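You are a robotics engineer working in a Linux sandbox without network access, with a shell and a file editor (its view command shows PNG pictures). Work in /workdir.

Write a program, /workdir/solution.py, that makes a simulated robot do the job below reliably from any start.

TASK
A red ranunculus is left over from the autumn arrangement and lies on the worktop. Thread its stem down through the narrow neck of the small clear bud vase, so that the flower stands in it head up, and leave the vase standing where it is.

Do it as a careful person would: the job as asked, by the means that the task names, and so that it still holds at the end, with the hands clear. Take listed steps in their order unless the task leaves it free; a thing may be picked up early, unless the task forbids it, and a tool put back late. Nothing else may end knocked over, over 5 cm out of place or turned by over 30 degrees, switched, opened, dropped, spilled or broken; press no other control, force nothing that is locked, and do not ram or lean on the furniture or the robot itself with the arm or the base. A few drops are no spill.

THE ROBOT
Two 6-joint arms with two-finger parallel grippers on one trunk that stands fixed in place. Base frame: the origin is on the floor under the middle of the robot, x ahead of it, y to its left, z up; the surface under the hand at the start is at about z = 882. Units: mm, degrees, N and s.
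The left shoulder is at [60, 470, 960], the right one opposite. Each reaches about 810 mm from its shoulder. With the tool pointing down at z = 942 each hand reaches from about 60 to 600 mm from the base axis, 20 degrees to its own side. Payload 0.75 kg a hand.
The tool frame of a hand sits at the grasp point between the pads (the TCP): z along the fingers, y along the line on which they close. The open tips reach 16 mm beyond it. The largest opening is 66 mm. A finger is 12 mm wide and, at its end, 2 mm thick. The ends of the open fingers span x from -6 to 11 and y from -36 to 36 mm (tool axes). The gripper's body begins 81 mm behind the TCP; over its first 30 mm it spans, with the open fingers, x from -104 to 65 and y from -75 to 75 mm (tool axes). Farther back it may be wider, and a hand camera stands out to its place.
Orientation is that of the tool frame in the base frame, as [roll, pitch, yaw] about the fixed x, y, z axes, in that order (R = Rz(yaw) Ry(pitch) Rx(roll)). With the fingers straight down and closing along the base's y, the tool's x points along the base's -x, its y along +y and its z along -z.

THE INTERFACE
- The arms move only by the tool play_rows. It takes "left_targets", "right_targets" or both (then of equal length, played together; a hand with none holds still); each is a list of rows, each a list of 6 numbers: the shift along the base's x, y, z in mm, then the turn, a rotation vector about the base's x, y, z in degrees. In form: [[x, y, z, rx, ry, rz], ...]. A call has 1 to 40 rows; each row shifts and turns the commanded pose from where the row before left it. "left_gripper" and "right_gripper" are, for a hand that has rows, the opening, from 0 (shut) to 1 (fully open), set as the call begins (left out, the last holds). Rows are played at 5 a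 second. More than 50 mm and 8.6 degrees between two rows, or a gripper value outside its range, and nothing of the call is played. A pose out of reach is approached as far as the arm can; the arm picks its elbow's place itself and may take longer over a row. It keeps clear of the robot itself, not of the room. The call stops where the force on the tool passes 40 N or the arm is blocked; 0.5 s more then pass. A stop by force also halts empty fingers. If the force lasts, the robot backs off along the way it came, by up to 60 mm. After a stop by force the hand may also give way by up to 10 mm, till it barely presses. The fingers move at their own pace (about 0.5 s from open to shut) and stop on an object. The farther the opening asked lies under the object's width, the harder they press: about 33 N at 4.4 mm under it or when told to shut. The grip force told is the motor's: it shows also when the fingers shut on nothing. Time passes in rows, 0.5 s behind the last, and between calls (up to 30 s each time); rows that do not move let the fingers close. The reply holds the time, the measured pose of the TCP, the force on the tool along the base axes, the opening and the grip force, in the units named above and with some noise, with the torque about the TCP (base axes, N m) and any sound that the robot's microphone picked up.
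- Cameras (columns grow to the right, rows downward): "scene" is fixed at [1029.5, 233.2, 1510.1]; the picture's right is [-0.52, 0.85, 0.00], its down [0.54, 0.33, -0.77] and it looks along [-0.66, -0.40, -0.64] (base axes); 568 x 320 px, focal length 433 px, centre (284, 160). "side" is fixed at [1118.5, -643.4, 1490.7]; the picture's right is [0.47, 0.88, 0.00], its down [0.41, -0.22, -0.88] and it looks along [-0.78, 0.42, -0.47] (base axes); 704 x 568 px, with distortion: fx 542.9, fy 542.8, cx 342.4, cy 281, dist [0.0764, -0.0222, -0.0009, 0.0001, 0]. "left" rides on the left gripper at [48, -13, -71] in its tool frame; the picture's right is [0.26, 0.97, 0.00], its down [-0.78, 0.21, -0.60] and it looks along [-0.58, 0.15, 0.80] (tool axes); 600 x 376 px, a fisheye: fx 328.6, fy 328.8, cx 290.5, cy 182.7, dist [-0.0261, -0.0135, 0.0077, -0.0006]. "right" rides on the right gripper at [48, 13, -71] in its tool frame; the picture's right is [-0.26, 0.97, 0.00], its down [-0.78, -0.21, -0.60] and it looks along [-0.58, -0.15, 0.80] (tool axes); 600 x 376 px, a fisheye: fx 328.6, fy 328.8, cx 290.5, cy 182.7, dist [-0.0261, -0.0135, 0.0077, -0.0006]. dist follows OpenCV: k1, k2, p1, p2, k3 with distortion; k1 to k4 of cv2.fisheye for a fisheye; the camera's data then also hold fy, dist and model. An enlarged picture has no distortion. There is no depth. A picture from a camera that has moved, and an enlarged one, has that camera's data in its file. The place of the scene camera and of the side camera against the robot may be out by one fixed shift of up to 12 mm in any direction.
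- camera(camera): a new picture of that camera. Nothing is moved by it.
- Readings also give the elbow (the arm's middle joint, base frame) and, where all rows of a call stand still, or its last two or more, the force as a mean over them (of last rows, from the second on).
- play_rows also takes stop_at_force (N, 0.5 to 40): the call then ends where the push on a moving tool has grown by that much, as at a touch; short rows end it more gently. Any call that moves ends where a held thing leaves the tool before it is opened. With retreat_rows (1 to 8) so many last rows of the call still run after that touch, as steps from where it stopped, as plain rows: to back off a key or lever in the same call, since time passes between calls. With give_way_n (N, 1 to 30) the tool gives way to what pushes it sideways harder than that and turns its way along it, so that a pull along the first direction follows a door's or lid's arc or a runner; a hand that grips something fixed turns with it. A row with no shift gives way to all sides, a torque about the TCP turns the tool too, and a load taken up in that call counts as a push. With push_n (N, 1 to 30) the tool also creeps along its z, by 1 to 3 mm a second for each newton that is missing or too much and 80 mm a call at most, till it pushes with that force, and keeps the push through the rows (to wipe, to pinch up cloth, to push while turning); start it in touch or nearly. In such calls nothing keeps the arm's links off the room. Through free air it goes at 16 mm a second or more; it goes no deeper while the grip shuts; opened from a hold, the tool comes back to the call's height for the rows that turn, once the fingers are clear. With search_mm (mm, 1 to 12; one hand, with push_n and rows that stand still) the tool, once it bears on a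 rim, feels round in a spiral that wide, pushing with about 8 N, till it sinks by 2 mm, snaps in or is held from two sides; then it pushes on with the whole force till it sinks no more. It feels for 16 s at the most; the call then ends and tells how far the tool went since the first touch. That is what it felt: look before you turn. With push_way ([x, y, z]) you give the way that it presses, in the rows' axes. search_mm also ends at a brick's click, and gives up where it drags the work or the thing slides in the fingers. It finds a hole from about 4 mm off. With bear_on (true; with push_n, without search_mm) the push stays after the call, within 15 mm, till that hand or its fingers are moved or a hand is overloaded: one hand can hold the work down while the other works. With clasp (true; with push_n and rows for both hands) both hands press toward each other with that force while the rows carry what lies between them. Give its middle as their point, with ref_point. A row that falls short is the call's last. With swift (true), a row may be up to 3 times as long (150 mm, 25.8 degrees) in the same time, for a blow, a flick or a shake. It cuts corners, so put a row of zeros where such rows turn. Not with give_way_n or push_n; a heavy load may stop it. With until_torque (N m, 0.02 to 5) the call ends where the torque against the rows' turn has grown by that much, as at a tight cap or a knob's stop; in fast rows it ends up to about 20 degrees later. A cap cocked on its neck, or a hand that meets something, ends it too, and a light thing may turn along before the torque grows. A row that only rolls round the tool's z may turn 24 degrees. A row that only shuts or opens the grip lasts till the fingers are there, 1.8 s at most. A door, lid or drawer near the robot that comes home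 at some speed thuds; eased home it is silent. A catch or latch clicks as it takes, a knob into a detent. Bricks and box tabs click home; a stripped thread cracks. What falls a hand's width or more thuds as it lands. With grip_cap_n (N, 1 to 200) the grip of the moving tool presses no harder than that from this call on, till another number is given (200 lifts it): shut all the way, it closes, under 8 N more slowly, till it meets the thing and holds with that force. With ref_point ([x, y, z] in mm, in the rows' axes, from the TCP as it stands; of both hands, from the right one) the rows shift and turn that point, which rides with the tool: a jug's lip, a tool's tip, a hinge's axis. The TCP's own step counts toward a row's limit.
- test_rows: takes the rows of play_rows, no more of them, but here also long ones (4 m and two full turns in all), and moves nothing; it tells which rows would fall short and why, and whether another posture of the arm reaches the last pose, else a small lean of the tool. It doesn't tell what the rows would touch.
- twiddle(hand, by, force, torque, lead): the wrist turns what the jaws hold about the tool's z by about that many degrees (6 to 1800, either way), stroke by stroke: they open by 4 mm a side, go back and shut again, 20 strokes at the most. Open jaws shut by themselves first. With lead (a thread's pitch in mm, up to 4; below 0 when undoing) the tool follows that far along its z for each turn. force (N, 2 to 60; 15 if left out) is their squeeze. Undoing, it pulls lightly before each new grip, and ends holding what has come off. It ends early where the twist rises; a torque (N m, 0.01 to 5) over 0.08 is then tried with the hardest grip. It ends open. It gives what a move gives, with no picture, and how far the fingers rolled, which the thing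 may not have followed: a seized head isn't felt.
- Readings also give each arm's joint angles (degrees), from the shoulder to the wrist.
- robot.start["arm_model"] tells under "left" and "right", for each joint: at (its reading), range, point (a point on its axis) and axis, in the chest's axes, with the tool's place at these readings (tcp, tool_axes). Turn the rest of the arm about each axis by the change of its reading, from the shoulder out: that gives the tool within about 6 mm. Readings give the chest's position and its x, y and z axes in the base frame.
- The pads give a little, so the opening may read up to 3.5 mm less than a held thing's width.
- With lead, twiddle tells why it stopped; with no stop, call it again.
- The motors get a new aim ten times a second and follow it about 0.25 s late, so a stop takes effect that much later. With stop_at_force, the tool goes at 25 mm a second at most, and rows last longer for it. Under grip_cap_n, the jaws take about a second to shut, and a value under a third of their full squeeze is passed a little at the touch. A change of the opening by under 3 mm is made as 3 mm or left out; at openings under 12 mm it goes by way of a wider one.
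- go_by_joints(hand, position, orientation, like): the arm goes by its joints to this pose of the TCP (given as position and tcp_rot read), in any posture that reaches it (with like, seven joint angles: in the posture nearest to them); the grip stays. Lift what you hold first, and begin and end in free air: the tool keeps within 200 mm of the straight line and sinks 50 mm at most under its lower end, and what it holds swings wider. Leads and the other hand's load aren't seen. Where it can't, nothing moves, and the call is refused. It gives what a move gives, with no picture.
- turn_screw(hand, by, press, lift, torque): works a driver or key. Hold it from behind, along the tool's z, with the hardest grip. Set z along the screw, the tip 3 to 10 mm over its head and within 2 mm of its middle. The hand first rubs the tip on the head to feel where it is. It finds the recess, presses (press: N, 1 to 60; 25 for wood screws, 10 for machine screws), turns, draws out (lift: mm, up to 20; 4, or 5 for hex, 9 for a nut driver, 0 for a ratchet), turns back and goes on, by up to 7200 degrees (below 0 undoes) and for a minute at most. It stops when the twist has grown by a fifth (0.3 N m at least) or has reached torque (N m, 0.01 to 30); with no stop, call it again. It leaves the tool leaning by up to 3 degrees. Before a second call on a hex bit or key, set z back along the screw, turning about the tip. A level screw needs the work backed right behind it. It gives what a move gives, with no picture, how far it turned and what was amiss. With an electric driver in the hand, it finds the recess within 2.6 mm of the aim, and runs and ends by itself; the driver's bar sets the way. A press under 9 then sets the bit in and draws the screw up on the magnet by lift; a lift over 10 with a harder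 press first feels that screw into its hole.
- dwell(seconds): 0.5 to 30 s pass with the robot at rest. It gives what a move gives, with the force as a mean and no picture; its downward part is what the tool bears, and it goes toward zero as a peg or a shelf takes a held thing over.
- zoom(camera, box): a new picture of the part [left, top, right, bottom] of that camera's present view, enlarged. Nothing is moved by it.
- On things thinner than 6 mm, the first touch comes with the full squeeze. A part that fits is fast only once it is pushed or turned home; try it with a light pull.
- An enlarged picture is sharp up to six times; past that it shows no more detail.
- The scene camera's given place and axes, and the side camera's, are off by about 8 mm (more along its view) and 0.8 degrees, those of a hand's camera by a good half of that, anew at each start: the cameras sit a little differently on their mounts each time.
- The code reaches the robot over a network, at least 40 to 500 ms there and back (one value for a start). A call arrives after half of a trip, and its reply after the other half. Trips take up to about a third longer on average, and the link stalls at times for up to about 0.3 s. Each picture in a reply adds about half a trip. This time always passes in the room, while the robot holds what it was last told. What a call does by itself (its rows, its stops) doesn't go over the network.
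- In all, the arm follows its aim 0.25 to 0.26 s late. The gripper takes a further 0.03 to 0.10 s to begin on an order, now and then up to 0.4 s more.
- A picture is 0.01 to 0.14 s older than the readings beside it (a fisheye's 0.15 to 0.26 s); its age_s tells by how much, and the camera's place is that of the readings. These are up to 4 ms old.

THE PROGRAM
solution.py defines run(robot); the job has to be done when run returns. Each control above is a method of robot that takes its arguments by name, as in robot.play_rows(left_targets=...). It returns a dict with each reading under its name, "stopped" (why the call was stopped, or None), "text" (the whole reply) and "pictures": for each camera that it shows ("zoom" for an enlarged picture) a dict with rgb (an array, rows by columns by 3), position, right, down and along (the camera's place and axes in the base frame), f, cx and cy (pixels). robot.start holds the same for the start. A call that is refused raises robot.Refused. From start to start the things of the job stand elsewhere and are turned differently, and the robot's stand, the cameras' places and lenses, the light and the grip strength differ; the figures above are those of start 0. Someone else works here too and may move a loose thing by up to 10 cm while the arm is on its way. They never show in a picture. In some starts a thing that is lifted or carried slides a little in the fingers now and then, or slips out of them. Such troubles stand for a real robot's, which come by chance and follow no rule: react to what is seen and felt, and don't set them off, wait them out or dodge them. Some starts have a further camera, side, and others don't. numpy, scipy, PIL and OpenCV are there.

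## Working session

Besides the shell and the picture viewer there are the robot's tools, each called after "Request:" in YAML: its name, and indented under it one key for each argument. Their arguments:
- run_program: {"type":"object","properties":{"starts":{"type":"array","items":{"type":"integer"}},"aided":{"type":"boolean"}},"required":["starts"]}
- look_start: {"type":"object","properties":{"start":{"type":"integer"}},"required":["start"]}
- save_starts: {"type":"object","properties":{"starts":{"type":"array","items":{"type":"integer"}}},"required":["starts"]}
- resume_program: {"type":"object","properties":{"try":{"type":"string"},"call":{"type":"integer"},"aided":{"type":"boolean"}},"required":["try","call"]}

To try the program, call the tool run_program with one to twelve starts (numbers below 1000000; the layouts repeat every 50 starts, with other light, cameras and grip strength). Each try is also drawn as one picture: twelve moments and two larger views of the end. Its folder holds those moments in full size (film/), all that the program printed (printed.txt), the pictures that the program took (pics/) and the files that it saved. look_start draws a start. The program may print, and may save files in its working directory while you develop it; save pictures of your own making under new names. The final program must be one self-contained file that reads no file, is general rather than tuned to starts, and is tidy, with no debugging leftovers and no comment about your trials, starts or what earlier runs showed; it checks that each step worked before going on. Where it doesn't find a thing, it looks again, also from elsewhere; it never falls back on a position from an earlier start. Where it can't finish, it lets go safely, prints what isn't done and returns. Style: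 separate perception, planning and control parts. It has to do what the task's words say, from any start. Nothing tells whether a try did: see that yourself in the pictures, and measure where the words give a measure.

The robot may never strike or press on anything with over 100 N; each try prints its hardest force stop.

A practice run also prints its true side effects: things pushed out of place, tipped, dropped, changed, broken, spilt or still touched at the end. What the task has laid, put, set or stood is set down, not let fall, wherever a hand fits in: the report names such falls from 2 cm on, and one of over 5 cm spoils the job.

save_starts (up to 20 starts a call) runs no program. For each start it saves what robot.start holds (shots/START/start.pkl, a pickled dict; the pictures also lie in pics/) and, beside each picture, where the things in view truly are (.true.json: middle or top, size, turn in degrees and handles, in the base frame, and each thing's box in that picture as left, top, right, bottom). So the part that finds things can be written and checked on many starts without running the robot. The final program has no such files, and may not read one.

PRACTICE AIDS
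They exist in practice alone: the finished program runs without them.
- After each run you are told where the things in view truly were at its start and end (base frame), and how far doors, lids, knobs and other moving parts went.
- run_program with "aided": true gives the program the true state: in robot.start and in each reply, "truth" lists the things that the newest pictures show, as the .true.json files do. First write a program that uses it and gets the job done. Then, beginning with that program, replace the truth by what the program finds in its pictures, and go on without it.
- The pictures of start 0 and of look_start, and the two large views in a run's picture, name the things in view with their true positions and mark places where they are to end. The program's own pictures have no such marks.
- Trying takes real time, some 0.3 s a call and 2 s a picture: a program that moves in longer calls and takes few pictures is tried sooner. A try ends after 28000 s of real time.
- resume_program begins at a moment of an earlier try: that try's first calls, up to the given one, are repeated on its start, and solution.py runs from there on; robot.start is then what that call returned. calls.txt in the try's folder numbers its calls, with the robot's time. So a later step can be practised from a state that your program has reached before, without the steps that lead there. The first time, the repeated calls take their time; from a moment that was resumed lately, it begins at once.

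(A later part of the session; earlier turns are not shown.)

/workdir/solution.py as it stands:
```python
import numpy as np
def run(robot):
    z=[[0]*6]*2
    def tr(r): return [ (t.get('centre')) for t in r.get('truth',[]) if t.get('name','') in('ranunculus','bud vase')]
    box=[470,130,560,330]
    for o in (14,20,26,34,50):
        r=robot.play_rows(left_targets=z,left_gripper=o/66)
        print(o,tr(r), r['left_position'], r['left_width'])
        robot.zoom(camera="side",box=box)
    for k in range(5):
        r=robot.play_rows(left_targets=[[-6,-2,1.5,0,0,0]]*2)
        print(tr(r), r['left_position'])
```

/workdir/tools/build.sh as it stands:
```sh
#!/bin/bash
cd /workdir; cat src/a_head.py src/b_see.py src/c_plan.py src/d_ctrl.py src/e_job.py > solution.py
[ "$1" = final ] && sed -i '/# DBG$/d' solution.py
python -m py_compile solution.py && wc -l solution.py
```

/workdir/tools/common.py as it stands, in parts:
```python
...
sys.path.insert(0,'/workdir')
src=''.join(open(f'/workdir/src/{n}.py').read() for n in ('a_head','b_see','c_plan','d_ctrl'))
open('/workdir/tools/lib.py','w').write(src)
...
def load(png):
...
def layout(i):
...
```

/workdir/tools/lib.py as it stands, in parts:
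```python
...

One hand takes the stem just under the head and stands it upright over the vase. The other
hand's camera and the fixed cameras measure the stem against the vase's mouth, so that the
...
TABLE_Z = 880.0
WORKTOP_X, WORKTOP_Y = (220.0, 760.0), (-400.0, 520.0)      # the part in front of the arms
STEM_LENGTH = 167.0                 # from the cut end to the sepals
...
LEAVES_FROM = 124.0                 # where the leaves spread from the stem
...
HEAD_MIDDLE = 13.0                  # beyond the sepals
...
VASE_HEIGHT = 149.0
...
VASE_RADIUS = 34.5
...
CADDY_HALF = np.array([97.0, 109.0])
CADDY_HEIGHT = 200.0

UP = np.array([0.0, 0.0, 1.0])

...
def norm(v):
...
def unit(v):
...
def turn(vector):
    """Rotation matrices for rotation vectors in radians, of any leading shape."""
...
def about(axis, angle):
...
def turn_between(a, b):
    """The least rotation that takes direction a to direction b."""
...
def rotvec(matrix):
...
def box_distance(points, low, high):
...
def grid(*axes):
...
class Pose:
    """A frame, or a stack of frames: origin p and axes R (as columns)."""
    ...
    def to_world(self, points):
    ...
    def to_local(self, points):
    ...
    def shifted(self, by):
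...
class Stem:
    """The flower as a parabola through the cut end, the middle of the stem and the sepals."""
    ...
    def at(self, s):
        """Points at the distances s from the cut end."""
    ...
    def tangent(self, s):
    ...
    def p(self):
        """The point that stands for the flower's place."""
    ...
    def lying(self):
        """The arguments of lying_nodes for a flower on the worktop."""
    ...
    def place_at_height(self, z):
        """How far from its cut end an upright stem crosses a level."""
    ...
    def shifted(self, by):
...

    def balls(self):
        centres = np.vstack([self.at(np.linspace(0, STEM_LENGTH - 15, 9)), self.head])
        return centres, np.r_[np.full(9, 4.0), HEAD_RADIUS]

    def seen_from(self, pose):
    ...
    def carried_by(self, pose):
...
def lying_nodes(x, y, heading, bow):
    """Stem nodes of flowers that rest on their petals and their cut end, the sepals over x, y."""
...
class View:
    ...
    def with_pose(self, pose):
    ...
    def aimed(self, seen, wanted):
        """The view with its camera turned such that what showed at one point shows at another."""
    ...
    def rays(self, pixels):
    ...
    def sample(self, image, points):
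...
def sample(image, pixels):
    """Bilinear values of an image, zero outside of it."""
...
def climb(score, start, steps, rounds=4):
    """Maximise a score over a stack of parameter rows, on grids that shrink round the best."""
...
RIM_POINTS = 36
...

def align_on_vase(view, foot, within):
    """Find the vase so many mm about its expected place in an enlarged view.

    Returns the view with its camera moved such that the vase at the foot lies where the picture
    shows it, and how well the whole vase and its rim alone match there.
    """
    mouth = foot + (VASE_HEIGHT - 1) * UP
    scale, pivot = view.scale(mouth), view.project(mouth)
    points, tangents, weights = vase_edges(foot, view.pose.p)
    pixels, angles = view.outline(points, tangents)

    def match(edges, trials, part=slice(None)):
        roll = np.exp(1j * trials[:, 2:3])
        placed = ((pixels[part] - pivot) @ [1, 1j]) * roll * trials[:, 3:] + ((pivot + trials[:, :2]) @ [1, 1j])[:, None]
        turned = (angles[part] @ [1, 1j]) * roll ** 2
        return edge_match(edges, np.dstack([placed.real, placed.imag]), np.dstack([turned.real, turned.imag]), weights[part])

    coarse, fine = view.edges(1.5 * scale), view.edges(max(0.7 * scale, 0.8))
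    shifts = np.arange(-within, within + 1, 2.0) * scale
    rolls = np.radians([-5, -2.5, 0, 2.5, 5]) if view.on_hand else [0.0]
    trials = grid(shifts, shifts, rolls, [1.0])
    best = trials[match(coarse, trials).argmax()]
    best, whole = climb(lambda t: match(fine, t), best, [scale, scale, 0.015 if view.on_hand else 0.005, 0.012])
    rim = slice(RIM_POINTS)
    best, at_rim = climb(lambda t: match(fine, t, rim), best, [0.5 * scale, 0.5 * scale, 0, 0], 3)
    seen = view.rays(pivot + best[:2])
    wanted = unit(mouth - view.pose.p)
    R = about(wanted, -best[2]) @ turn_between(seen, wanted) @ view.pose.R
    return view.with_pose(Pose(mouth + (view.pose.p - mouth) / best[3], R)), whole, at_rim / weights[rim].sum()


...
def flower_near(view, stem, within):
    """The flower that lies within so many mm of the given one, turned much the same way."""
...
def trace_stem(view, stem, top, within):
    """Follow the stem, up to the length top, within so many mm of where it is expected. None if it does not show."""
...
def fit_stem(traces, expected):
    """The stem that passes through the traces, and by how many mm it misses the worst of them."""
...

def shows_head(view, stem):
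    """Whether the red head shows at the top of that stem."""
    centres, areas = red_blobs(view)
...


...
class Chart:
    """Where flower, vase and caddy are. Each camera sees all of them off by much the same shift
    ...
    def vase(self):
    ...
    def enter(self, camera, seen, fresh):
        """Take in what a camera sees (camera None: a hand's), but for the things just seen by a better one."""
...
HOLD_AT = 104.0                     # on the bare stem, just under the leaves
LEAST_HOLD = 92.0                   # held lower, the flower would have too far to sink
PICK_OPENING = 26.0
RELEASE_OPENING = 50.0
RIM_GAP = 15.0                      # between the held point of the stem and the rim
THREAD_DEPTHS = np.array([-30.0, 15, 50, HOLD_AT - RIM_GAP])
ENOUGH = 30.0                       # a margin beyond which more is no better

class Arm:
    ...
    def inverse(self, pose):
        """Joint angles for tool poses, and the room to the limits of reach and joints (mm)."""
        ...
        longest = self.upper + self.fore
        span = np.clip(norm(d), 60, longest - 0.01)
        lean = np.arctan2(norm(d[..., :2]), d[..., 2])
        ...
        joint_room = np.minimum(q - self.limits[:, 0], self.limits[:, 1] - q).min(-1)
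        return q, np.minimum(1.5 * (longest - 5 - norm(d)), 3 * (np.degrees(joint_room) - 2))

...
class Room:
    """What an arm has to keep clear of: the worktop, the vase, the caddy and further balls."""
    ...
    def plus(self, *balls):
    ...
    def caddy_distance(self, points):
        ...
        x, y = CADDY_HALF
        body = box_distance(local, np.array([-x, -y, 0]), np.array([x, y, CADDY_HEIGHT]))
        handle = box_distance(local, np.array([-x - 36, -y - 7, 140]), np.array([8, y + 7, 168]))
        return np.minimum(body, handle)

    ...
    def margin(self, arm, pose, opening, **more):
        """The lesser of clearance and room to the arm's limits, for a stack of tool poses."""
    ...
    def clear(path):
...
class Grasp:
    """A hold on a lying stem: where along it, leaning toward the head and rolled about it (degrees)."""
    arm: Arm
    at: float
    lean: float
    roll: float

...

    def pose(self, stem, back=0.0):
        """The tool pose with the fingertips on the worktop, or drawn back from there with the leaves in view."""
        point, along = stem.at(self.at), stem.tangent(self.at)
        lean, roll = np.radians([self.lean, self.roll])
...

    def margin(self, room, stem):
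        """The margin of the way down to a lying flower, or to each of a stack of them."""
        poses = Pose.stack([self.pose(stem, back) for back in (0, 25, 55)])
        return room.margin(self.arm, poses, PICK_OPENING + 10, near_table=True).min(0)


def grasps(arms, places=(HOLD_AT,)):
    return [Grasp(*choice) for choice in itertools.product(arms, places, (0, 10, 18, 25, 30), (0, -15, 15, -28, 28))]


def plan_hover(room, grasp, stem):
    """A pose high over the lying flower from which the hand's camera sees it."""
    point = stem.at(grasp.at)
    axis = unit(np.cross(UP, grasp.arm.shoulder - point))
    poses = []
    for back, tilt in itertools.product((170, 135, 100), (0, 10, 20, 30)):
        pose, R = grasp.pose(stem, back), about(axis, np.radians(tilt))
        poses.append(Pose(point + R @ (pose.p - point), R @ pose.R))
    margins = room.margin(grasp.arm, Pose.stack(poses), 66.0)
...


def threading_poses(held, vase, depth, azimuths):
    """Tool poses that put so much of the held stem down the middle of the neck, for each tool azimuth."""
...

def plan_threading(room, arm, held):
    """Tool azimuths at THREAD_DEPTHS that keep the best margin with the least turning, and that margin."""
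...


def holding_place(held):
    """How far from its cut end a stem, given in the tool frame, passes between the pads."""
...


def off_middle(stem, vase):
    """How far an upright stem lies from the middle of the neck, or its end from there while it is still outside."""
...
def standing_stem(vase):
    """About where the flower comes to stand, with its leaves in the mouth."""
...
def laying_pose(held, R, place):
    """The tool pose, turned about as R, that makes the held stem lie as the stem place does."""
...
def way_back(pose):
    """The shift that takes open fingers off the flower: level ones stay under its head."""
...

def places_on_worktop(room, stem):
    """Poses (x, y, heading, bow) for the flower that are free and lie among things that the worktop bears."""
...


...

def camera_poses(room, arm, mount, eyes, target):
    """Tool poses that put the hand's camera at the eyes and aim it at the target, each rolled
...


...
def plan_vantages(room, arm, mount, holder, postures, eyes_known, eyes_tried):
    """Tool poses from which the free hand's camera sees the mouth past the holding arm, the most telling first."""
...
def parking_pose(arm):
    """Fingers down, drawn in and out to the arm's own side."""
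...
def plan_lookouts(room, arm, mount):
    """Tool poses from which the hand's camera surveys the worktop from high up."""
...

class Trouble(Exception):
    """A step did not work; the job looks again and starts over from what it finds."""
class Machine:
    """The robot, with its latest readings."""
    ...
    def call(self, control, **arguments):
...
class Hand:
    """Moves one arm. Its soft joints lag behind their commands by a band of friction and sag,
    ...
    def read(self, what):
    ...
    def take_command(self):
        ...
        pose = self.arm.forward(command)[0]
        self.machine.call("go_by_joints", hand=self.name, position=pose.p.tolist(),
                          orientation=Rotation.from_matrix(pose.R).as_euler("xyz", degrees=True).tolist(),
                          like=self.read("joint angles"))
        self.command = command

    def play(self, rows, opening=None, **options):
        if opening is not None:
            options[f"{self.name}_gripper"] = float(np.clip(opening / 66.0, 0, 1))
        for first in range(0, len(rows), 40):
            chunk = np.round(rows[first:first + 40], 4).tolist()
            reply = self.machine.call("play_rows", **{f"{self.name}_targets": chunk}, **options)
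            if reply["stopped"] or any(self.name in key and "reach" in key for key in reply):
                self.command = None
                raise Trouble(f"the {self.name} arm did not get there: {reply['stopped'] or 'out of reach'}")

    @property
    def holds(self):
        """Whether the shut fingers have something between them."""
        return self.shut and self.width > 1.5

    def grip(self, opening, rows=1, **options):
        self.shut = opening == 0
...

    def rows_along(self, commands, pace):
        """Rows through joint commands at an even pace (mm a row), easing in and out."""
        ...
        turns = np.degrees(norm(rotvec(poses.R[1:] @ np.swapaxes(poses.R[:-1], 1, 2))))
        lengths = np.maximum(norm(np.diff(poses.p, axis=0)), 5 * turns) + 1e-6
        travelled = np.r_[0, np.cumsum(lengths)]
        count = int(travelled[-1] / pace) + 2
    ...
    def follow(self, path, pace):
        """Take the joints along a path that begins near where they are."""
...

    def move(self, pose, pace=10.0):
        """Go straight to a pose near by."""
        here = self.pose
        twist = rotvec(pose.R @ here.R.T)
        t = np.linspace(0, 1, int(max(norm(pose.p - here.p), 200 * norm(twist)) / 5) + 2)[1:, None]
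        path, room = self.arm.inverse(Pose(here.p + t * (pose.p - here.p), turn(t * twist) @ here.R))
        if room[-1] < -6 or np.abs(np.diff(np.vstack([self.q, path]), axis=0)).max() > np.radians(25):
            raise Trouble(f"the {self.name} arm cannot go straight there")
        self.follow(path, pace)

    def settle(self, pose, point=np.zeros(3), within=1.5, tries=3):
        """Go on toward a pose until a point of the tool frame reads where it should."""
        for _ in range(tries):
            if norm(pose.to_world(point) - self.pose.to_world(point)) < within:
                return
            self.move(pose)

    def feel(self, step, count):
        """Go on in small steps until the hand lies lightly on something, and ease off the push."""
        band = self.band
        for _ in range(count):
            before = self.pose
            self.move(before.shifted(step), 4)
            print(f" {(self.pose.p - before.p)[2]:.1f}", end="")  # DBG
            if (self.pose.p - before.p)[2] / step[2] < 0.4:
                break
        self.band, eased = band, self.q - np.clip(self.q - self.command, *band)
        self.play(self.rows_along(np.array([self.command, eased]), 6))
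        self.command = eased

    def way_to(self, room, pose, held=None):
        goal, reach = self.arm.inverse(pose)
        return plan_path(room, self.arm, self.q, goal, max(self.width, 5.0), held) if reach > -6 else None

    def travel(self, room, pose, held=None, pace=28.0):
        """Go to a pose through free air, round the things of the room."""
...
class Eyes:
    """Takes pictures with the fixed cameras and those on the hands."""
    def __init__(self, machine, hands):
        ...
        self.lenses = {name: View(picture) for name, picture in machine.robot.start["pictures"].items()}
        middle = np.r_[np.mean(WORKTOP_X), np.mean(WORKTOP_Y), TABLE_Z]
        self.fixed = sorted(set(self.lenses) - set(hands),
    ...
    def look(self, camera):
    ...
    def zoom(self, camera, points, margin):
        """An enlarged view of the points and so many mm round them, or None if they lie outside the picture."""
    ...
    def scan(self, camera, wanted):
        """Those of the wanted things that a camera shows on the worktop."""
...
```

View /workdir/view/a.png

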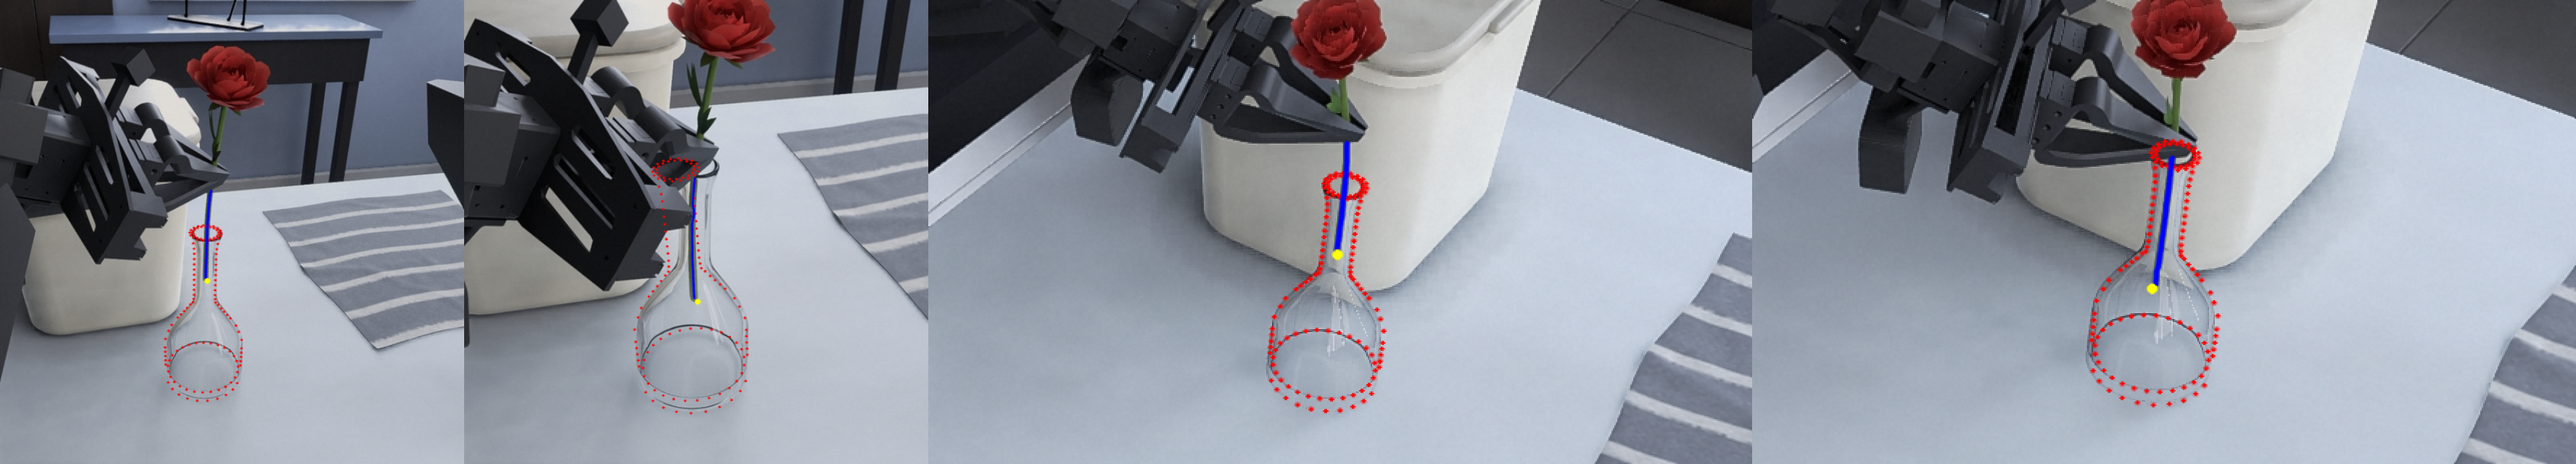

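```bash
cd /workdir && cp -r src src_v1 && python - <<'EOF'
import re
def sub(path, old, new, count=1):
    s=open(path).read()
    assert s.count(old)>=1, (path, old[:60])
    if count==1: assert s.count(old)==1, (path, old[:60], s.count(old))
    open(path,'w').write(s.replace(old,new))
A,B,C,D,E=[f'src/{n}.py' for n in ('a_head','b_see','c_plan','d_ctrl','e_job')]
sub(A,"takes the stem just under the head and","takes the bare stem just under the leaves and")
sub(A,"CADDY_HEIGHT = 200.0\n","CADDY_HEIGHT = 200.0\nCADDY_CORNER = 30.0\n")

# ---- perception
sub(B,'''def align_on_vase(view, foot, within):
    """Find the vase so many mm about its expected place in an enlarged view.

    Returns the view with its camera moved such that the vase at the foot lies where the picture
    shows it, and how well the whole vase and its rim alone match there.
    """''','''def align_on_vase(view, foot, within, shift_only=False):
    """Find the vase so many mm about its expected place in an enlarged view.

    Returns the view with its camera moved such that the vase at the foot lies where the picture
    shows it, and how well the whole vase and its rim alone match there. With shift_only, the
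    camera's roll and distance are taken as known.
    """''')
sub(B,'''    rolls = np.radians([-5, -2.5, 0, 2.5, 5]) if view.on_hand else [0.0]
    trials = grid(shifts, shifts, rolls, [1.0])
    best = trials[match(coarse, trials).argmax()]
    best, whole = climb(lambda t: match(fine, t), best, [scale, scale, 0.015 if view.on_hand else 0.005, 0.012])
    rim = slice(RIM_POINTS)
    best, at_rim = climb(lambda t: match(fine, t, rim), best, [0.5 * scale, 0.5 * scale, 0, 0], 3)
    seen = view.rays(pivot + best[:2])
    wanted = unit(mouth - view.pose.p)
    R = about(wanted, -best[2]) @ turn_between(seen, wanted) @ view.pose.R
    return view.with_pose(Pose(mouth + (view.pose.p - mouth) / best[3], R)), whole, at_rim / weights[rim].sum()
''','''    rolls = np.radians([-5, -2.5, 0, 2.5, 5]) if view.on_hand and not shift_only else [0.0]
    trials = grid(shifts, shifts, rolls, [1.0])
    best = trials[match(coarse, trials).argmax()]
    loose = [0, 0] if shift_only else [0.015 if view.on_hand else 0.005, 0.012]
    best, whole = climb(lambda t: match(fine, t), best, [scale, scale, *loose])
    rim = slice(RIM_POINTS)
    on_rim, at_rim = climb(lambda t: match(fine, t, rim) / weights[rim].sum(), best, [0.5 * scale, 0.5 * scale, 0, 0], 3)
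    if at_rim > 0.5:
        best = on_rim
    seen = view.rays(pivot + best[:2])
    wanted = unit(mouth - view.pose.p)
    R = about(wanted, -best[2]) @ turn_between(seen, wanted) @ view.pose.R
    return view.with_pose(Pose(mouth + (view.pose.p - mouth) / best[3], R)), whole, at_rim
''')
sub(B,'''def shows_head(view, stem):''','''def between_pads(view, tool):
    """How much green a hand's own camera sees against its shut fingertips (mm of their length)."""
    points = grid([5.0], np.arange(-8.0, 8.1, 0.5), np.arange(-14.0, 13))
    green = view.sample(view.green, tool.to_world(points)).reshape(-1, 27)
    return (ndimage.uniform_filter1d(green, 3, axis=0).max(0) > 0.45).sum()


def shows_head(view, stem):''')

# ---- planning
sub(C,'''LEAST_HOLD = 92.0                   # held lower, the flower would have too far to sink
PICK_OPENING = 26.0
RELEASE_OPENING = 50.0
RIM_GAP = 15.0                      # between the held point of the stem and the rim
THREAD_DEPTHS = np.array([-30.0, 15, 50, HOLD_AT - RIM_GAP])
''','''LEAST_HOLD = 82.0                   # held lower, the flower would have too far to sink
PICK_OPENING = 26.0
RELEASE_OPENINGS = (14.0, 22.0, 32.0, 50.0)     # the first is wide enough not to pinch the leaves
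RIM_GAP = 18.0                      # between the held point of the stem and the rim
THREAD_DEPTHS = np.array([-30.0, 15, 42, 66, HOLD_AT - RIM_GAP])
''')
sub(C,'''        span = np.clip(norm(d), 60, longest - 0.01)''','''        span = np.clip(norm(d), 60, longest - 3)            # a straight arm misjudges forces''')
sub(C,"1.5 * (longest - 5 - norm(d))","1.5 * (longest - 8 - norm(d))")
sub(C,'''        body = box_distance(local, np.array([-x, -y, 0]), np.array([x, y, CADDY_HEIGHT]))
''','''        beside = box_distance(local[..., :2], CADDY_CORNER - CADDY_HALF, CADDY_HALF - CADDY_CORNER) - CADDY_CORNER
        above = local[..., 2] - CADDY_HEIGHT
        body = np.hypot(np.maximum(beside, 0), np.maximum(above, 0)) + np.minimum(np.maximum(beside, above), 0)
''')
sub(C,'''    """A hold on a lying stem: where along it, leaning toward the head and rolled about it (degrees)."""
    arm: Arm
    at: float
''','''    """A hold on a lying stem: leaning toward the head and rolled about the stem (degrees)."""
    arm: Arm
''')
sub(C,"stem.at(self.at), stem.tangent(self.at)","stem.at(HOLD_AT), stem.tangent(HOLD_AT)")
sub(C,'''        return room.margin(self.arm, poses, PICK_OPENING + 10, near_table=True).min(0)


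def grasps(arms, places=(HOLD_AT,)):
    return [Grasp(*choice) for choice in itertools.product(arms, places, (0, 10, 18, 25, 30), (0, -15, 15, -28, 28))]
''','''        return room.margin(self.arm, poses, PICK_OPENING + 10, near_table=True).min(0)

    def worth(self, room, stem):
        return np.minimum(self.margin(room, stem), ENOUGH) - self.awkwardness

    def adapted(self, room, stem, move):
        """This hold or a like one, whichever best suits the flower as it lies and after the move, if any."""
        stems = [stem] if move is None else [stem, stem.moved(move)]
        return max((grasp for grasp in grasps([self.arm]) if grasp.lean >= self.lean),
                   key=lambda grasp: min(grasp.worth(room, each) for each in stems) + 2 * (grasp == self))


def grasps(arms):
    return [Grasp(*choice) for choice in itertools.product(arms, (0, 10, 18, 25, 30), (0, -15, 15, -28, 28))]
''')
sub(C,"point = stem.at(grasp.at)","point = stem.at(HOLD_AT)")
s=open(C).read()
a=s.index("def plan_threading"); b=s.index("def holding_place")
s=s[:a]+'''def plan_threading(room, arm, held, now=None):
    """Tool azimuths at THREAD_DEPTHS that keep the best margins with the least turning, and those
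    margins. now is the arm's posture where it already holds the flower over the vase."""
    azimuths = np.radians(np.arange(-120, 150, 2.5))
    poses = [threading_poses(held, room.vase, depth, azimuths) for depth in THREAD_DEPTHS]
    margins = np.array([replace(room, vase=None).margin(arm, pose, 10.0) for pose in poses])
    rolls = np.array([arm.inverse(pose)[0][:, [3, 5]] for pose in poses])
    costs = np.maximum(ENOUGH - margins, 0) ** 2 / 10 - 0.05 * np.minimum(margins, 70)
    swing = np.degrees(np.abs(azimuths[:, None] - azimuths))
    total, choices = costs[0], []
    if now is not None:
        total = total + 0.3 * np.degrees(np.abs(rolls[0] - now[[3, 5]]).max(-1))
    for k in range(1, len(costs)):
        flips = np.abs(rolls[k][:, None] - rolls[k - 1]).max(-1) > np.radians(60)
        step = total + 0.1 * swing + 0.02 * swing ** 2 + 1e6 * flips
        choices.append(step.argmin(1))
        total = step.min(1) + np.minimum(costs[k], 60 if k == len(costs) - 1 else np.inf)
    chain = [total.argmin()]
    for choice in reversed(choices):
        chain.insert(0, choice[chain[0]])
    return azimuths[chain], margins[np.arange(len(chain)), chain]


'''+s[b:]
a=s.index("def places_on_worktop"); b=s.index("def camera_poses")
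s=s[:a]+'''def moves_on_worktop(room, stem):
    """Moves (x, y, heading) that leave the flower lying free, among things that the worktop bears."""
    corners = room.caddy.to_world(grid([-70, 70], [-80, 80], [0])) if room.caddy else np.zeros((0, 3))
    hull = ConvexHull(np.vstack([stem.nodes, stem.head, room.vase, corners])[:, :2])
    steps = np.arange(-150, 151, 25.0)
    moves = grid(steps, steps, np.radians([-60, -30, 0, 30, 60]))
    points = Stem(stem.moved(moves).nodes[:, :, None]).at(np.linspace(0, STEM_LENGTH + HEAD_MIDDLE, 7))
    borne = (points[..., :2] @ hull.equations[:, :2].T + hull.equations[:, 2]).max((1, 2)) < 35
    free = np.minimum(norm((points - room.vase)[..., :2]) - VASE_RADIUS, room.caddy_distance(points)).min(1) > 55
    return moves[borne & free]


def effort(moves):
    """What moving the flower so far costs, in mm of margin."""
    return 0.02 * norm(moves * [1, 1, STEM_LENGTH / 2])


def plan_put_back(room, grasp, stem):
    """The move that puts the flower back on the worktop, as near as may be to where it lay."""
    moves = np.vstack([np.zeros(3), moves_on_worktop(room, stem)])
    return moves[(grasp.worth(room, stem.moved(moves)) - 5 * effort(moves)).argmax()]


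def plan_pick(room, arms, stem):
    """A hold for threading the flower, and None; or, where no hold suits both the flower's place
    and the vase's, a hold for moving it and that move."""
    def threading_margin(grasp):
        margins = plan_threading(room, grasp.arm, stem.seen_from(grasp.pose(stem)))[1]
        return min(margins[:-1].min(), max(margins[-1], 0) + 8)

    threading = {(g.arm, g.lean): threading_margin(g) for g in grasps(arms) if g.roll == 0}

    def worth(grasp, flowers):
        return np.minimum(grasp.worth(room, flowers), threading[grasp.arm, grasp.lean] - grasp.awkwardness)

    direct = max(grasps(arms), key=lambda g: worth(g, stem))
    value = worth(direct, stem)
    moves = moves_on_worktop(room, stem) if value < ENOUGH / 3 else []
    if len(moves):
        flowers = stem.moved(moves)
        usable = [g for g in grasps(arms) if abs(g.roll) < 20 and threading[g.arm, g.lean] - g.awkwardness > value + 5]
        movers = sorted(grasps(arms), key=lambda g: -g.worth(room, stem))[:10]
        moving = np.array([np.minimum(g.worth(room, flowers), g.worth(room, stem)) for g in movers])
        then = np.max([worth(g, flowers) + 0.1 * np.minimum(g.margin(room, flowers), 2 * ENOUGH) for g in usable]
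                      + [np.full(len(moves), -np.inf)], axis=0)
        values = np.minimum(moving.max(0) + 6, then) - 6 - effort(moves)
        best = values.argmax()
        if values[best] > max(value + 3, -8):
            return movers[moving[:, best].argmax()], moves[best]
    return (direct if value + direct.awkwardness > -2 else None), None


'''+s[b:]
open(C,'w').write(s)
sub(A,'''    def balls(self):
        centres = np.vstack([self.at(np''','''    def moved(self, moves):
        """The lying flower after a move (x, y, heading) of its sepals, or after each of a stack of them."""
        x, y, heading, bow = self.lying
        return Stem(np.moveaxis(lying_nodes(*(moves + [x, y, heading]).T, bow), -2, 0))

    def balls(self):
        centres = np.vstack([self.at(np''')

# ---- control
s=open(D).read()
a=s.index("    def play(self, rows"); b=s.index("    def rows_along")
s=s[:a]+'''    def play(self, rows, opening=None, **options):
        if opening is not None:
            options[f"{self.name}_gripper"] = float(np.clip(opening / 66.0, 0, 1))
        for first in range(0, len(rows), 40):
            chunk = np.round(rows[first:first + 40], 4).tolist()
            reply = self.machine.call("play_rows", **{f"{self.name}_targets": chunk}, **options)
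            short = np.any(chunk) and any(self.name in key and "reach" in key for key in reply)
            if reply["stopped"] or short:
                self.command = None
                raise Trouble(f"the {self.name} arm did not get there: {reply['stopped'] or 'out of reach'}")

    def grip(self, opening, rows=1, **options):
        self.shut = opening == 0
        self.play(np.zeros((rows, 6)), opening, **options)

'''+s[b:]
a=s.index("    def move(self"); b=s.index("    def way_to")
s=s[:a]+'''    def move(self, pose, pace=10.0):
        """Go straight to a pose near by, or as near to it as the arm reaches."""
        here = self.pose
        twist = rotvec(pose.R @ here.R.T)
        t = np.linspace(0, 1, int(max(norm(pose.p - here.p), 200 * norm(twist)) / 5) + 2)[1:, None]
        path = self.arm.inverse(Pose(here.p + t * (pose.p - here.p), turn(t * twist) @ here.R))[0]
        if np.abs(np.diff(np.vstack([self.q, path]), axis=0)).max() > np.radians(25):
            raise Trouble(f"the {self.name} arm cannot go straight there")
        self.follow(np.clip(path, *(self.arm.limits + np.radians([1, -1])).T), pace)

    def settle(self, pose, point=np.zeros(3), within=1.5, tries=3):
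        """Go on toward a pose until a point of the tool frame reads where it should."""
        for _ in range(tries):
            if norm(pose.to_world(point) - self.pose.to_world(point)) < within:
                return
            self.move(pose)

    def feel(self, pose, way, spare):
        """Come down on a pose along a way, from so many mm above it, until the hand lies lightly
        on something, and ease off the push. Returns how much higher it reads there than the pose."""
        way, step = way / -way[2], 4.0
        self.move(pose.shifted(-spare * way), 8)
        band, heights = self.band, [self.pose.p[2] - pose.p[2]]
        while len(heights) < 3 or heights[-3] - heights[-1] > 0.55 * step:
            if heights[-1] < -30:
                raise Trouble(f"the {self.name} hand does not feel the worktop")
            self.move(pose.shifted((step - heights[-1]) * way), 4)
            heights.append(self.pose.p[2] - pose.p[2])
        print(f" feel {np.round(heights, 1)} F{self.read('contact_force')[2]:.0f}", end="")  # DBG
        self.band, eased = band, self.q - np.clip(self.q - self.command, *band)
        self.play(self.rows_along(np.array([self.command, eased]), 6))
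        self.command = eased
        return self.pose.p[2] - pose.p[2]

'''+s[b:]
open(D,'w').write(s)
sub(D,'''        lengths = np.maximum(norm(np.diff(poses.p, axis=0)), 5 * turns) + 1e-6
''','''        swings = np.degrees(np.abs(np.diff(commands[:, :3], axis=0)).max(1))
        lengths = np.max([norm(np.diff(poses.p, axis=0)), 5 * turns, 5 * swings], axis=0) + 1e-6
''')
sub(D,'''        self.machine.call("go_by_joints", hand=self.name, position=pose.p.tolist(),
                          orientation=Rotation.from_matrix(pose.R).as_euler("xyz", degrees=True).tolist(),
                          like=self.read("joint angles"))
        self.command = command
''','''        try:
            self.machine.call("go_by_joints", hand=self.name, position=pose.p.tolist(),
                              orientation=Rotation.from_matrix(pose.R).as_euler("xyz", degrees=True).tolist(),
                              like=self.read("joint angles"))
        except Trouble:
            command = self.q                # where a stop leaves the command
        self.command = command
''')
sub(D,'''        middle = np.r_[np.mean(WORKTOP_X)''','''        if NO_SIDE: self.lenses.pop("side", None)  # DBG
        middle = np.r_[np.mean(WORKTOP_X)''')
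sub(D,'''class Trouble(Exception):''','''NO_SIDE = False  # DBG
class Trouble(Exception):''')
EOF
cat > src/e_job.py <<'EOF'


class Rig:
    """Both hands and all cameras, with the chart of what they have seen."""

    def __init__(self, robot):
        machine = Machine(robot)
        self.hands = {name: Hand(machine, name) for name in ("right", "left")}
        self.eyes = Eyes(machine, self.hands)
        self.chart = Chart()

    def other(self, hand):
        return self.hands["left" if hand.name == "right" else "right"]

    def room_for(self, hand):
        other = self.other(hand)
        return self.chart.room.plus(other.arm.balls(other.q))

    def holds(self, hand):
        """Whether the hand has the stem, which is too thin to tell by the opening."""
        if not hand.shut:
            return False
        green = between_pads(self.eyes.look(hand.name), hand.pose)
        print(f" pads {green} width {hand.width}", end="")  # DBG
        return green >= 4

    def go_to_any(self, hand, poses):
        """Travel to the first of the poses to which there is a clear way."""
        room = self.room_for(hand)
        for pose in poses:
            if hand.way_to(room, pose) is not None:
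                hand.travel(room, pose)
                return True
        return False

    def park(self, *hands):
        away = [hand for hand in hands if norm(hand.pose.p - parking_pose(hand.arm).p) > 20]
        for hand in [hand for hand in away if not self.go_to_any(hand, [parking_pose(hand.arm)])]:
            hand.travel(self.room_for(hand), parking_pose(hand.arm))

    def survey(self, wanted):
        """Look for things with the fixed cameras; returns the names of those seen."""
        fresh = set()
        for camera in self.eyes.fixed:
            if camera not in self.chart.shifts or not fresh.issuperset(wanted):
                seen = self.eyes.scan(camera, wanted)
                self.chart.enter(camera, seen, fresh)
                fresh.update(seen)
        return fresh

    def search(self, wanted):
        """Survey, and look from above with the hands' cameras for what the fixed ones do not show."""
        fresh = self.survey(wanted)
        for hand in self.hands.values():
            if fresh.issuperset(wanted):
                break
            hand.grip(66.0)
            for pose in plan_lookouts(self.room_for(hand), hand.arm, hand.mount):
                if not fresh.issuperset(wanted) and self.go_to_any(hand, [pose]):
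                    seen = self.eyes.scan(hand.name, wanted)
                    self.chart.enter(None, seen, fresh)
                    fresh.update(seen)
            self.park(hand)
        return fresh


class Gauge:
    """Measures an upright stem against the vase, with the fixed cameras and the free hand's."""

    def __init__(self, rig, holder, postures=()):
        self.rig, self.holder, self.postures = rig, holder, list(postures)
        self.watcher = rig.other(holder)
        self.fixes = {}                     # per camera that has found the vase: its place from there, its turn
        self.views = []                     # the latest views that show the vase

    def trace(self, camera, expected, top, slack):
        chart, fix = self.rig.chart, self.fixes.get(camera)
        mouth = chart.vase + VASE_HEIGHT * UP
        if fix:
            offset = self.rig.eyes.place(camera) + (VASE_HEIGHT * UP - fix.p) @ fix.R - mouth
        else:
            offset = -chart.shifts.get(camera, np.zeros(3))
        within = 26 if fix or camera in chart.shifts else 66
        points = np.array([chart.vase, mouth, expected.at(top), expected.at(top + 25)])
        view = self.rig.eyes.zoom(camera, points + offset, max(within, slack) + 22)
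        if view is None:
            return None
        guess = view.with_pose(Pose(chart.vase + fix.p, fix.R @ view.pose.R)) if fix else view.aimed(mouth + offset, mouth)
        aligned, whole, rim = align_on_vase(guess, chart.vase, within, shift_only=bool(fix))
        trace = None
        if whole > 0.4 and fix or whole > 0.33 and rim > 0.3:
            if rim > 0.5:
                self.fixes[camera] = Pose(aligned.pose.p - chart.vase, aligned.pose.R @ view.pose.R.T)
            self.views.append(aligned)
            trace = trace_stem(aligned, expected, top, slack)
        print(f"  {camera} {whole:.2f} {rim:.2f} {trace and len(trace.pixels)}", end="")  # DBG
        return trace

    def traces(self, expected, top, slack):
        """The stem in the fixed cameras, and in the free hand's if that is out to watch."""
        self.views = []
        watching = norm(self.watcher.pose.p - parking_pose(self.watcher.arm).p) > 20
        cameras = self.rig.eyes.fixed + [self.watcher.name] * int(watching)
        return [trace for trace in (self.trace(camera, expected, top, slack) for camera in cameras) if trace]

    def fit(self, traces, expected, top):
        stem, _ = fit_stem(traces, expected)
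        stem, miss = fit_stem([trace_stem(trace.view, stem, top, 9) or trace for trace in traces], stem)
        print(f" miss {miss:.1f} spread {self.spread(traces):.2f}", end="")  # DBG
        return stem if miss < 2.5 else None

    def spread(self, traces):
        return spread([trace.view.pose.p for trace in traces], self.rig.chart.vase)

    def move_watcher(self, eyes_known, eyes_tried):
        vantages = plan_vantages(self.rig.chart.room, self.watcher.arm, self.watcher.mount, self.holder.arm,
                                 [self.holder.q] + self.postures, eyes_known, eyes_tried)
        self.watcher.grip(66.0)
        self.fixes.pop(self.watcher.name, None)
        return self.rig.go_to_any(self.watcher, vantages[:5])

    def glance(self, expected, top):
        """The stem as far as the cameras tell from where they stand, or None."""
        traces = self.traces(expected, top, 15)
        if self.spread(traces) < 0.14:
            traces = sorted(traces, key=lambda trace: len(trace.pixels))[-1:]
        return self.fit(traces, expected, top) if traces else None

    def measure(self, expected, top, slack=36):
        """The stem from its cut end up to the length top, as seen from two sides, or None if it does not show."""
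        traces = self.traces(expected, top, slack)
        tried = [view.pose.p for view in self.views if view.on_hand]
        for moves in range(4):
            if self.spread(traces) > (0.14 if tried else 0.3):
                stem = self.fit(traces, expected, top)
                if stem:
                    return stem
                traces = traces[-1:]
            if moves == 3 or not self.move_watcher([trace.view.pose.p for trace in traces], tried):
                return None
            tried.append(self.rig.eyes.place(self.watcher.name))
            trace = self.trace(self.watcher.name, expected, top, slack)
            traces += [trace] if trace else []


# ======================================================================================
# The job
# ======================================================================================

THINGS = ("flower", "vase", "caddy")


class BadHold(Trouble):
    """The flower has to be put back and taken anew."""


class Picking:
    """Takes the flower from the worktop with one hand, and lays it down again."""

    def __init__(self, rig, grasp, move):
        self.rig, self.chart, self.grasp, self.move = rig, rig.chart, grasp, move
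        self.hand = rig.hands[grasp.arm.name]
        self.sag = 0.0                      # how much higher the hand reads than it is

    @property
    def flower(self):
        return self.chart.things["flower"]

    def look_down(self, within):
        """The flower as the hand's own camera sees it."""
        view = self.rig.eyes.look(self.hand.name)
        stem, clearness = flower_near(view.with_pose(view.pose.shifted(-self.sag * UP)), self.flower, within)
        print(f"  under {clearness:.2f} {(stem.p - self.flower.p).round(1)[:2]} {stem.lying.round(1)[2:]}", end="")  # DBG
        if clearness < 0.35:
            raise Trouble("the flower is not where it was")
        return stem

    def approach(self):
        """Bring the open fingers close over the flower, and the chart in line with what their camera sees."""
        room = self.rig.room_for(self.hand)
        self.hand.grip(66.0)
        self.hand.travel(room, plan_hover(room, self.grasp, self.flower))
        before = dict(self.chart.things)
        fresh = self.rig.survey(THINGS)
        if any(norm(self.chart.things[name].p - thing.p) > 20 for name, thing in before.items()):
            raise Trouble("something has been moved")
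        for within in (78, 36, 24, 24):
            stem = self.look_down(within)
            error = stem.p - self.flower.p
            if "flower" in fresh or norm(error) < 35:
                self.chart.shift(error)
            self.chart.things["flower"] = stem
            room, planned = self.rig.room_for(self.hand), self.grasp
            self.grasp = planned.adapted(room, stem, self.move)
            print(f" {self.grasp.lean}/{self.grasp.roll} m{self.grasp.margin(room, stem):.0f}", end="")  # DBG
            if self.grasp.margin(room, stem) < -3:
                raise Trouble("the flower is harder to reach than it seemed")
            if within < 78 and norm(error) < 12 and self.grasp == planned:
                return
            self.hand.move(self.grasp.pose(stem, 55), 14)

    def take(self):
        """Grip the stem and lift it. Returns the flower in the tool frame."""
        hand = self.hand
        self.approach()
        hand.grip(PICK_OPENING, 2)
        for spare in (16, 8, 8):
            pose = self.grasp.pose(self.flower).shifted(self.sag * UP)
            self.sag += hand.feel(pose, pose.R[:, 2], spare)
            self.chart.things["flower"] = self.look_down(18)
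            along, across, _ = hand.pose.to_local(self.flower.at(HOLD_AT) + self.sag * UP)
            print(f" along {along:.1f} across {across:.1f} sag {self.sag:.1f}")  # DBG
            if abs(along) < 4.5 and abs(across) < 5:
                break
        if abs(along) > 9 or abs(across) > 9:
            raise Trouble("the fingers do not come down round the bare stem")
        held = self.flower.shifted(self.sag * UP - across * hand.pose.R[:, 1]).seen_from(hand.pose)
        hand.grip(0, 6, grip_cap_n=20)
        if hand.width > 9:
            hand.grip(PICK_OPENING, 3)
            raise Trouble("the fingers have caught more than the bare stem")
        hand.move(hand.pose.shifted(30 * UP - 15 * hand.pose.R[:, 2]), 10)
        return held

    def lay_down(self, held, move):
        """Set the held flower down so much away from where it lay."""
        place = self.flower.moved(move)
        pose = laying_pose(held, self.grasp.pose(place).R, place).shifted(self.sag * UP)
        self.hand.travel(self.rig.room_for(self.hand), pose.shifted(35 * UP), held, 16)
        self.hand.feel(pose, -UP, 12)
        self.hand.grip(PICK_OPENING, 3)
        self.hand.move(self.hand.pose.shifted(way_back(self.hand.pose)))


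class Threading:
    """Feeds the held flower down the neck of the vase and lets it go."""

    def __init__(self, rig, hand, held):
        self.rig, self.chart, self.hand, self.held = rig, rig.chart, hand, held
        self.taken_at = holding_place(held)
        self.azimuths = self.margins = self.gauge = None
        self.inside = False

    @property
    def stem(self):
        return self.held.carried_by(self.hand.pose)

    @property
    def depth(self):
        return TABLE_Z + VASE_HEIGHT - self.stem.nodes[0, 2]

    @property
    def off(self):
        return off_middle(self.stem, self.chart.vase)

    @property
    def bare(self):
        """How much of the stem is sure to lie under the fingers."""
        return min(holding_place(self.held), self.taken_at)

    def plan(self, now=None):
        self.azimuths, self.margins = plan_threading(self.chart.room, self.hand.arm, self.held, now)
        print(f"  threading {self.margins.round()} {np.degrees(self.azimuths).round()}")  # DBG
        if self.margins[:-1].min() < -6:
            raise BadHold("the vase cannot be reached with this hold")

    def pose_at(self, depth):
        return threading_poses(self.held, self.chart.vase, depth, np.interp(depth, THREAD_DEPTHS, self.azimuths))

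    def go(self, depth, pace):
        self.hand.move(self.pose_at(depth), pace)
        self.hand.settle(self.pose_at(depth), self.held.at(max(depth - 20, 0)))

    def take_in(self, stem):
        """Shift the chart so that the measured stem passes between the pads."""
        pose = self.hand.pose
        pads = pose.to_world(self.held.at(holding_place(self.held)) * [0, 0, 1])
        shift = (pads - stem.at(stem.place_at_height(pads[2]))) * [1, 1, 0]
        self.chart.shift(shift)
        self.held = stem.shifted(shift).seen_from(pose)
        print(f" | shift {shift.round()[:2]} depth {self.depth:.0f} off {self.off:.1f} hold {holding_place(self.held):.0f}")  # DBG

    def sight(self, slack=36):
        stem = self.gauge.measure(self.stem, self.bare - 12, slack)
        if stem is None:
            raise Trouble("the cameras do not show stem and vase well enough")
        self.take_in(stem)

    def present(self):
        """Stand the flower over the vase, wherever that is by the time it gets there."""
        for arrived in range(3):
            if not self.rig.holds(self.hand):
                raise Trouble("the flower is not in the fingers")
            before = self.chart.vase
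            self.rig.survey(("vase", "caddy"))
            if arrived and norm(self.chart.vase - before) < 15:
                break
            self.plan()
            self.hand.travel(self.rig.room_for(self.hand), self.pose_at(THREAD_DEPTHS[0]), self.held, 20)
        self.gauge = Gauge(self.rig, self.hand, [self.hand.arm.inverse(self.pose_at(THREAD_DEPTHS[-2]))[0]])

    def aim(self):
        """Bring the cut end close over the middle of the mouth."""
        for count in range(8):
            self.sight(36 if count else 66)
            if self.bare < LEAST_HOLD:
                raise BadHold("the stem has slid too far in the fingers")
            self.plan(self.hand.q)
            swing = norm(rotvec(self.pose_at(self.depth).R @ self.hand.pose.R.T))
            if self.off < (3.0 if count < 5 else 4.5) and self.depth > -16 and swing < np.radians(8):
                return
            if self.depth > -12 and self.off > 5:
                self.hand.move(self.hand.pose.shifted((self.depth + 18) * UP), 8)
            if swing > np.radians(25):
                self.rig.park(self.gauge.watcher)
                self.hand.travel(self.rig.room_for(self.hand), self.pose_at(THREAD_DEPTHS[0]), self.held, 20)
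                self.gauge = Gauge(self.rig, self.hand, [self.hand.arm.inverse(self.pose_at(THREAD_DEPTHS[-2]))[0]])
            else:
                self.go(-9 if self.off < 25 else -20, 8)
        raise Trouble("the stem does not come to rest over the mouth")

    def feed(self):
        """Lower the stem until the fingers are just over the rim, correcting its course on the way."""
        self.go(THREAD_DEPTHS[1], 5)
        self.sight()
        if self.off > 8 or self.depth < 4:
            raise Trouble("the stem does not show inside the neck")
        self.inside = True
        for depth in THREAD_DEPTHS[2:-1]:
            self.go(min(depth, self.bare - RIM_GAP), 5)
            stem = self.gauge.glance(self.stem, self.bare - 12)
            if stem and off_middle(stem, self.chart.vase) < 8:
                self.take_in(stem)
        if self.margins[-1] > 4:
            self.go(self.bare - RIM_GAP, 5)

    def withdraw(self):
        """Take the stem back up the way it came, if it is down by the vase."""
        if self.gauge is not None:
            aside = (self.hand.pose.p - self.pose_at(self.depth).p) * [1, 1, 0]
            for depth in THREAD_DEPTHS[THREAD_DEPTHS < self.depth - 5][::-1]:
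                self.hand.move(self.pose_at(depth).shifted(aside), 6)
        self.gauge, self.inside = None, False

    def release(self):
        """Open by degrees, so that the flower sinks between the fingers, and draw them away."""
        for opening in RELEASE_OPENINGS:
            self.hand.grip(opening, 2)
        self.hand.move(self.hand.pose.shifted(way_back(self.hand.pose)), 8)


class Job:
    """Tries until the flower stands in the vase, each time from what it finds."""

    ATTEMPTS = 12

    def __init__(self, robot):
        self.rig = Rig(robot)
        self.chart = self.rig.chart
        self.hands = list(self.rig.hands.values())
        self.picking = None
        self.threading = None               # while a hand has the flower
        self.last_holder = None             # once the stem may have been left in the neck

    def stands(self, gauge):
        """Whether the flower stands head up with its stem through the neck."""
        stem = gauge.measure(standing_stem(self.chart.vase), LEAVES_FROM - 10)
        if stem is None:
            return False
        print(f" | final end {(stem.nodes[0] - self.chart.vase).round(1)} off {off_middle(stem, self.chart.vase):.1f} head {[int(shows_head(view, stem)) for view in gauge.views]}")  # DBG
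        return (off_middle(stem, self.chart.vase) < 10 and stem.nodes[0, 2] < TABLE_Z + 70
                and any(shows_head(view, stem) for view in gauge.views))

    def fetch(self):
        """Find the flower and pick it up, or only move it to where it can be taken better."""
        missing = {"flower", "vase"} - self.rig.search(THINGS)
        if missing:
            raise Trouble(f"found no {' and no '.join(sorted(missing))} on the worktop")
        grasp, move = plan_pick(self.chart.room, [hand.arm for hand in self.hands], self.chart.things["flower"])
        if grasp is None:
            raise Trouble("neither hand can take the flower where it lies")
        print(f"plan {grasp.arm.name} {grasp.lean} {grasp.roll} {move}")  # DBG
        self.picking = Picking(self.rig, grasp, move)
        self.threading = Threading(self.rig, self.picking.hand, self.picking.take())
        if move is not None:
            if not self.rig.holds(self.picking.hand):
                raise Trouble("the flower is not in the fingers")
            self.lay_down(move)

    def lay_down(self, move):
        self.picking.lay_down(self.threading.held, move)
        self.threading = None

    def thread(self):
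        """Stand the held flower in the vase; returns whether it shows there."""
        threading = self.threading
        threading.present()
        threading.aim()
        self.last_holder = threading.hand
        threading.feed()
        self.threading = None
        threading.release()
        self.rig.park(threading.hand)
        threading.gauge.postures = []
        return self.stands(threading.gauge)

    def attempt(self):
        if self.threading is None:
            self.rig.park(*self.hands)
            if self.last_holder and "vase" in self.rig.search(["vase"]):
                if self.stands(Gauge(self.rig, self.last_holder)):
                    return True
                self.rig.park(*self.hands)
            self.fetch()
        return self.threading is not None and self.thread()

    def recover(self, put_back):
        """Get the hands clear after trouble; a flower that is still held stays so, unless it is to be put back."""
        threading = self.threading
        if threading and self.rig.holds(threading.hand):
            if threading.inside and threading.depth > THREAD_DEPTHS[2] + 10:
                self.threading = None
                threading.release()
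                return
            threading.withdraw()
            self.rig.park(self.rig.other(threading.hand))
            if put_back:
                self.lay_down(plan_put_back(self.rig.room_for(threading.hand), self.picking.grasp, self.picking.flower))
            return
        self.threading = None
        for hand in self.hands:
            if hand.shut or hand.pose.p[2] < TABLE_Z + VASE_HEIGHT + 60:
                level = hand.pose.R[2, 2] > -0.7
                hand.grip(max(hand.width, RELEASE_OPENINGS[-1] if level else PICK_OPENING), 3)
                hand.move(hand.pose.shifted(way_back(hand.pose)), 8)

    def wind_up(self, unsettled):
        """End with the flower let go and both hands clear."""
        for _ in range(3):
            try:
                if unsettled:
                    self.recover(put_back=True)
                self.rig.park(*self.hands)
                return
            except Trouble as trouble:
                print(f"Could not get the hands clear: {trouble}.")
                unsettled = True

    def run(self):
        trouble, stands = None, False
        for count in range(self.ATTEMPTS):
            try:
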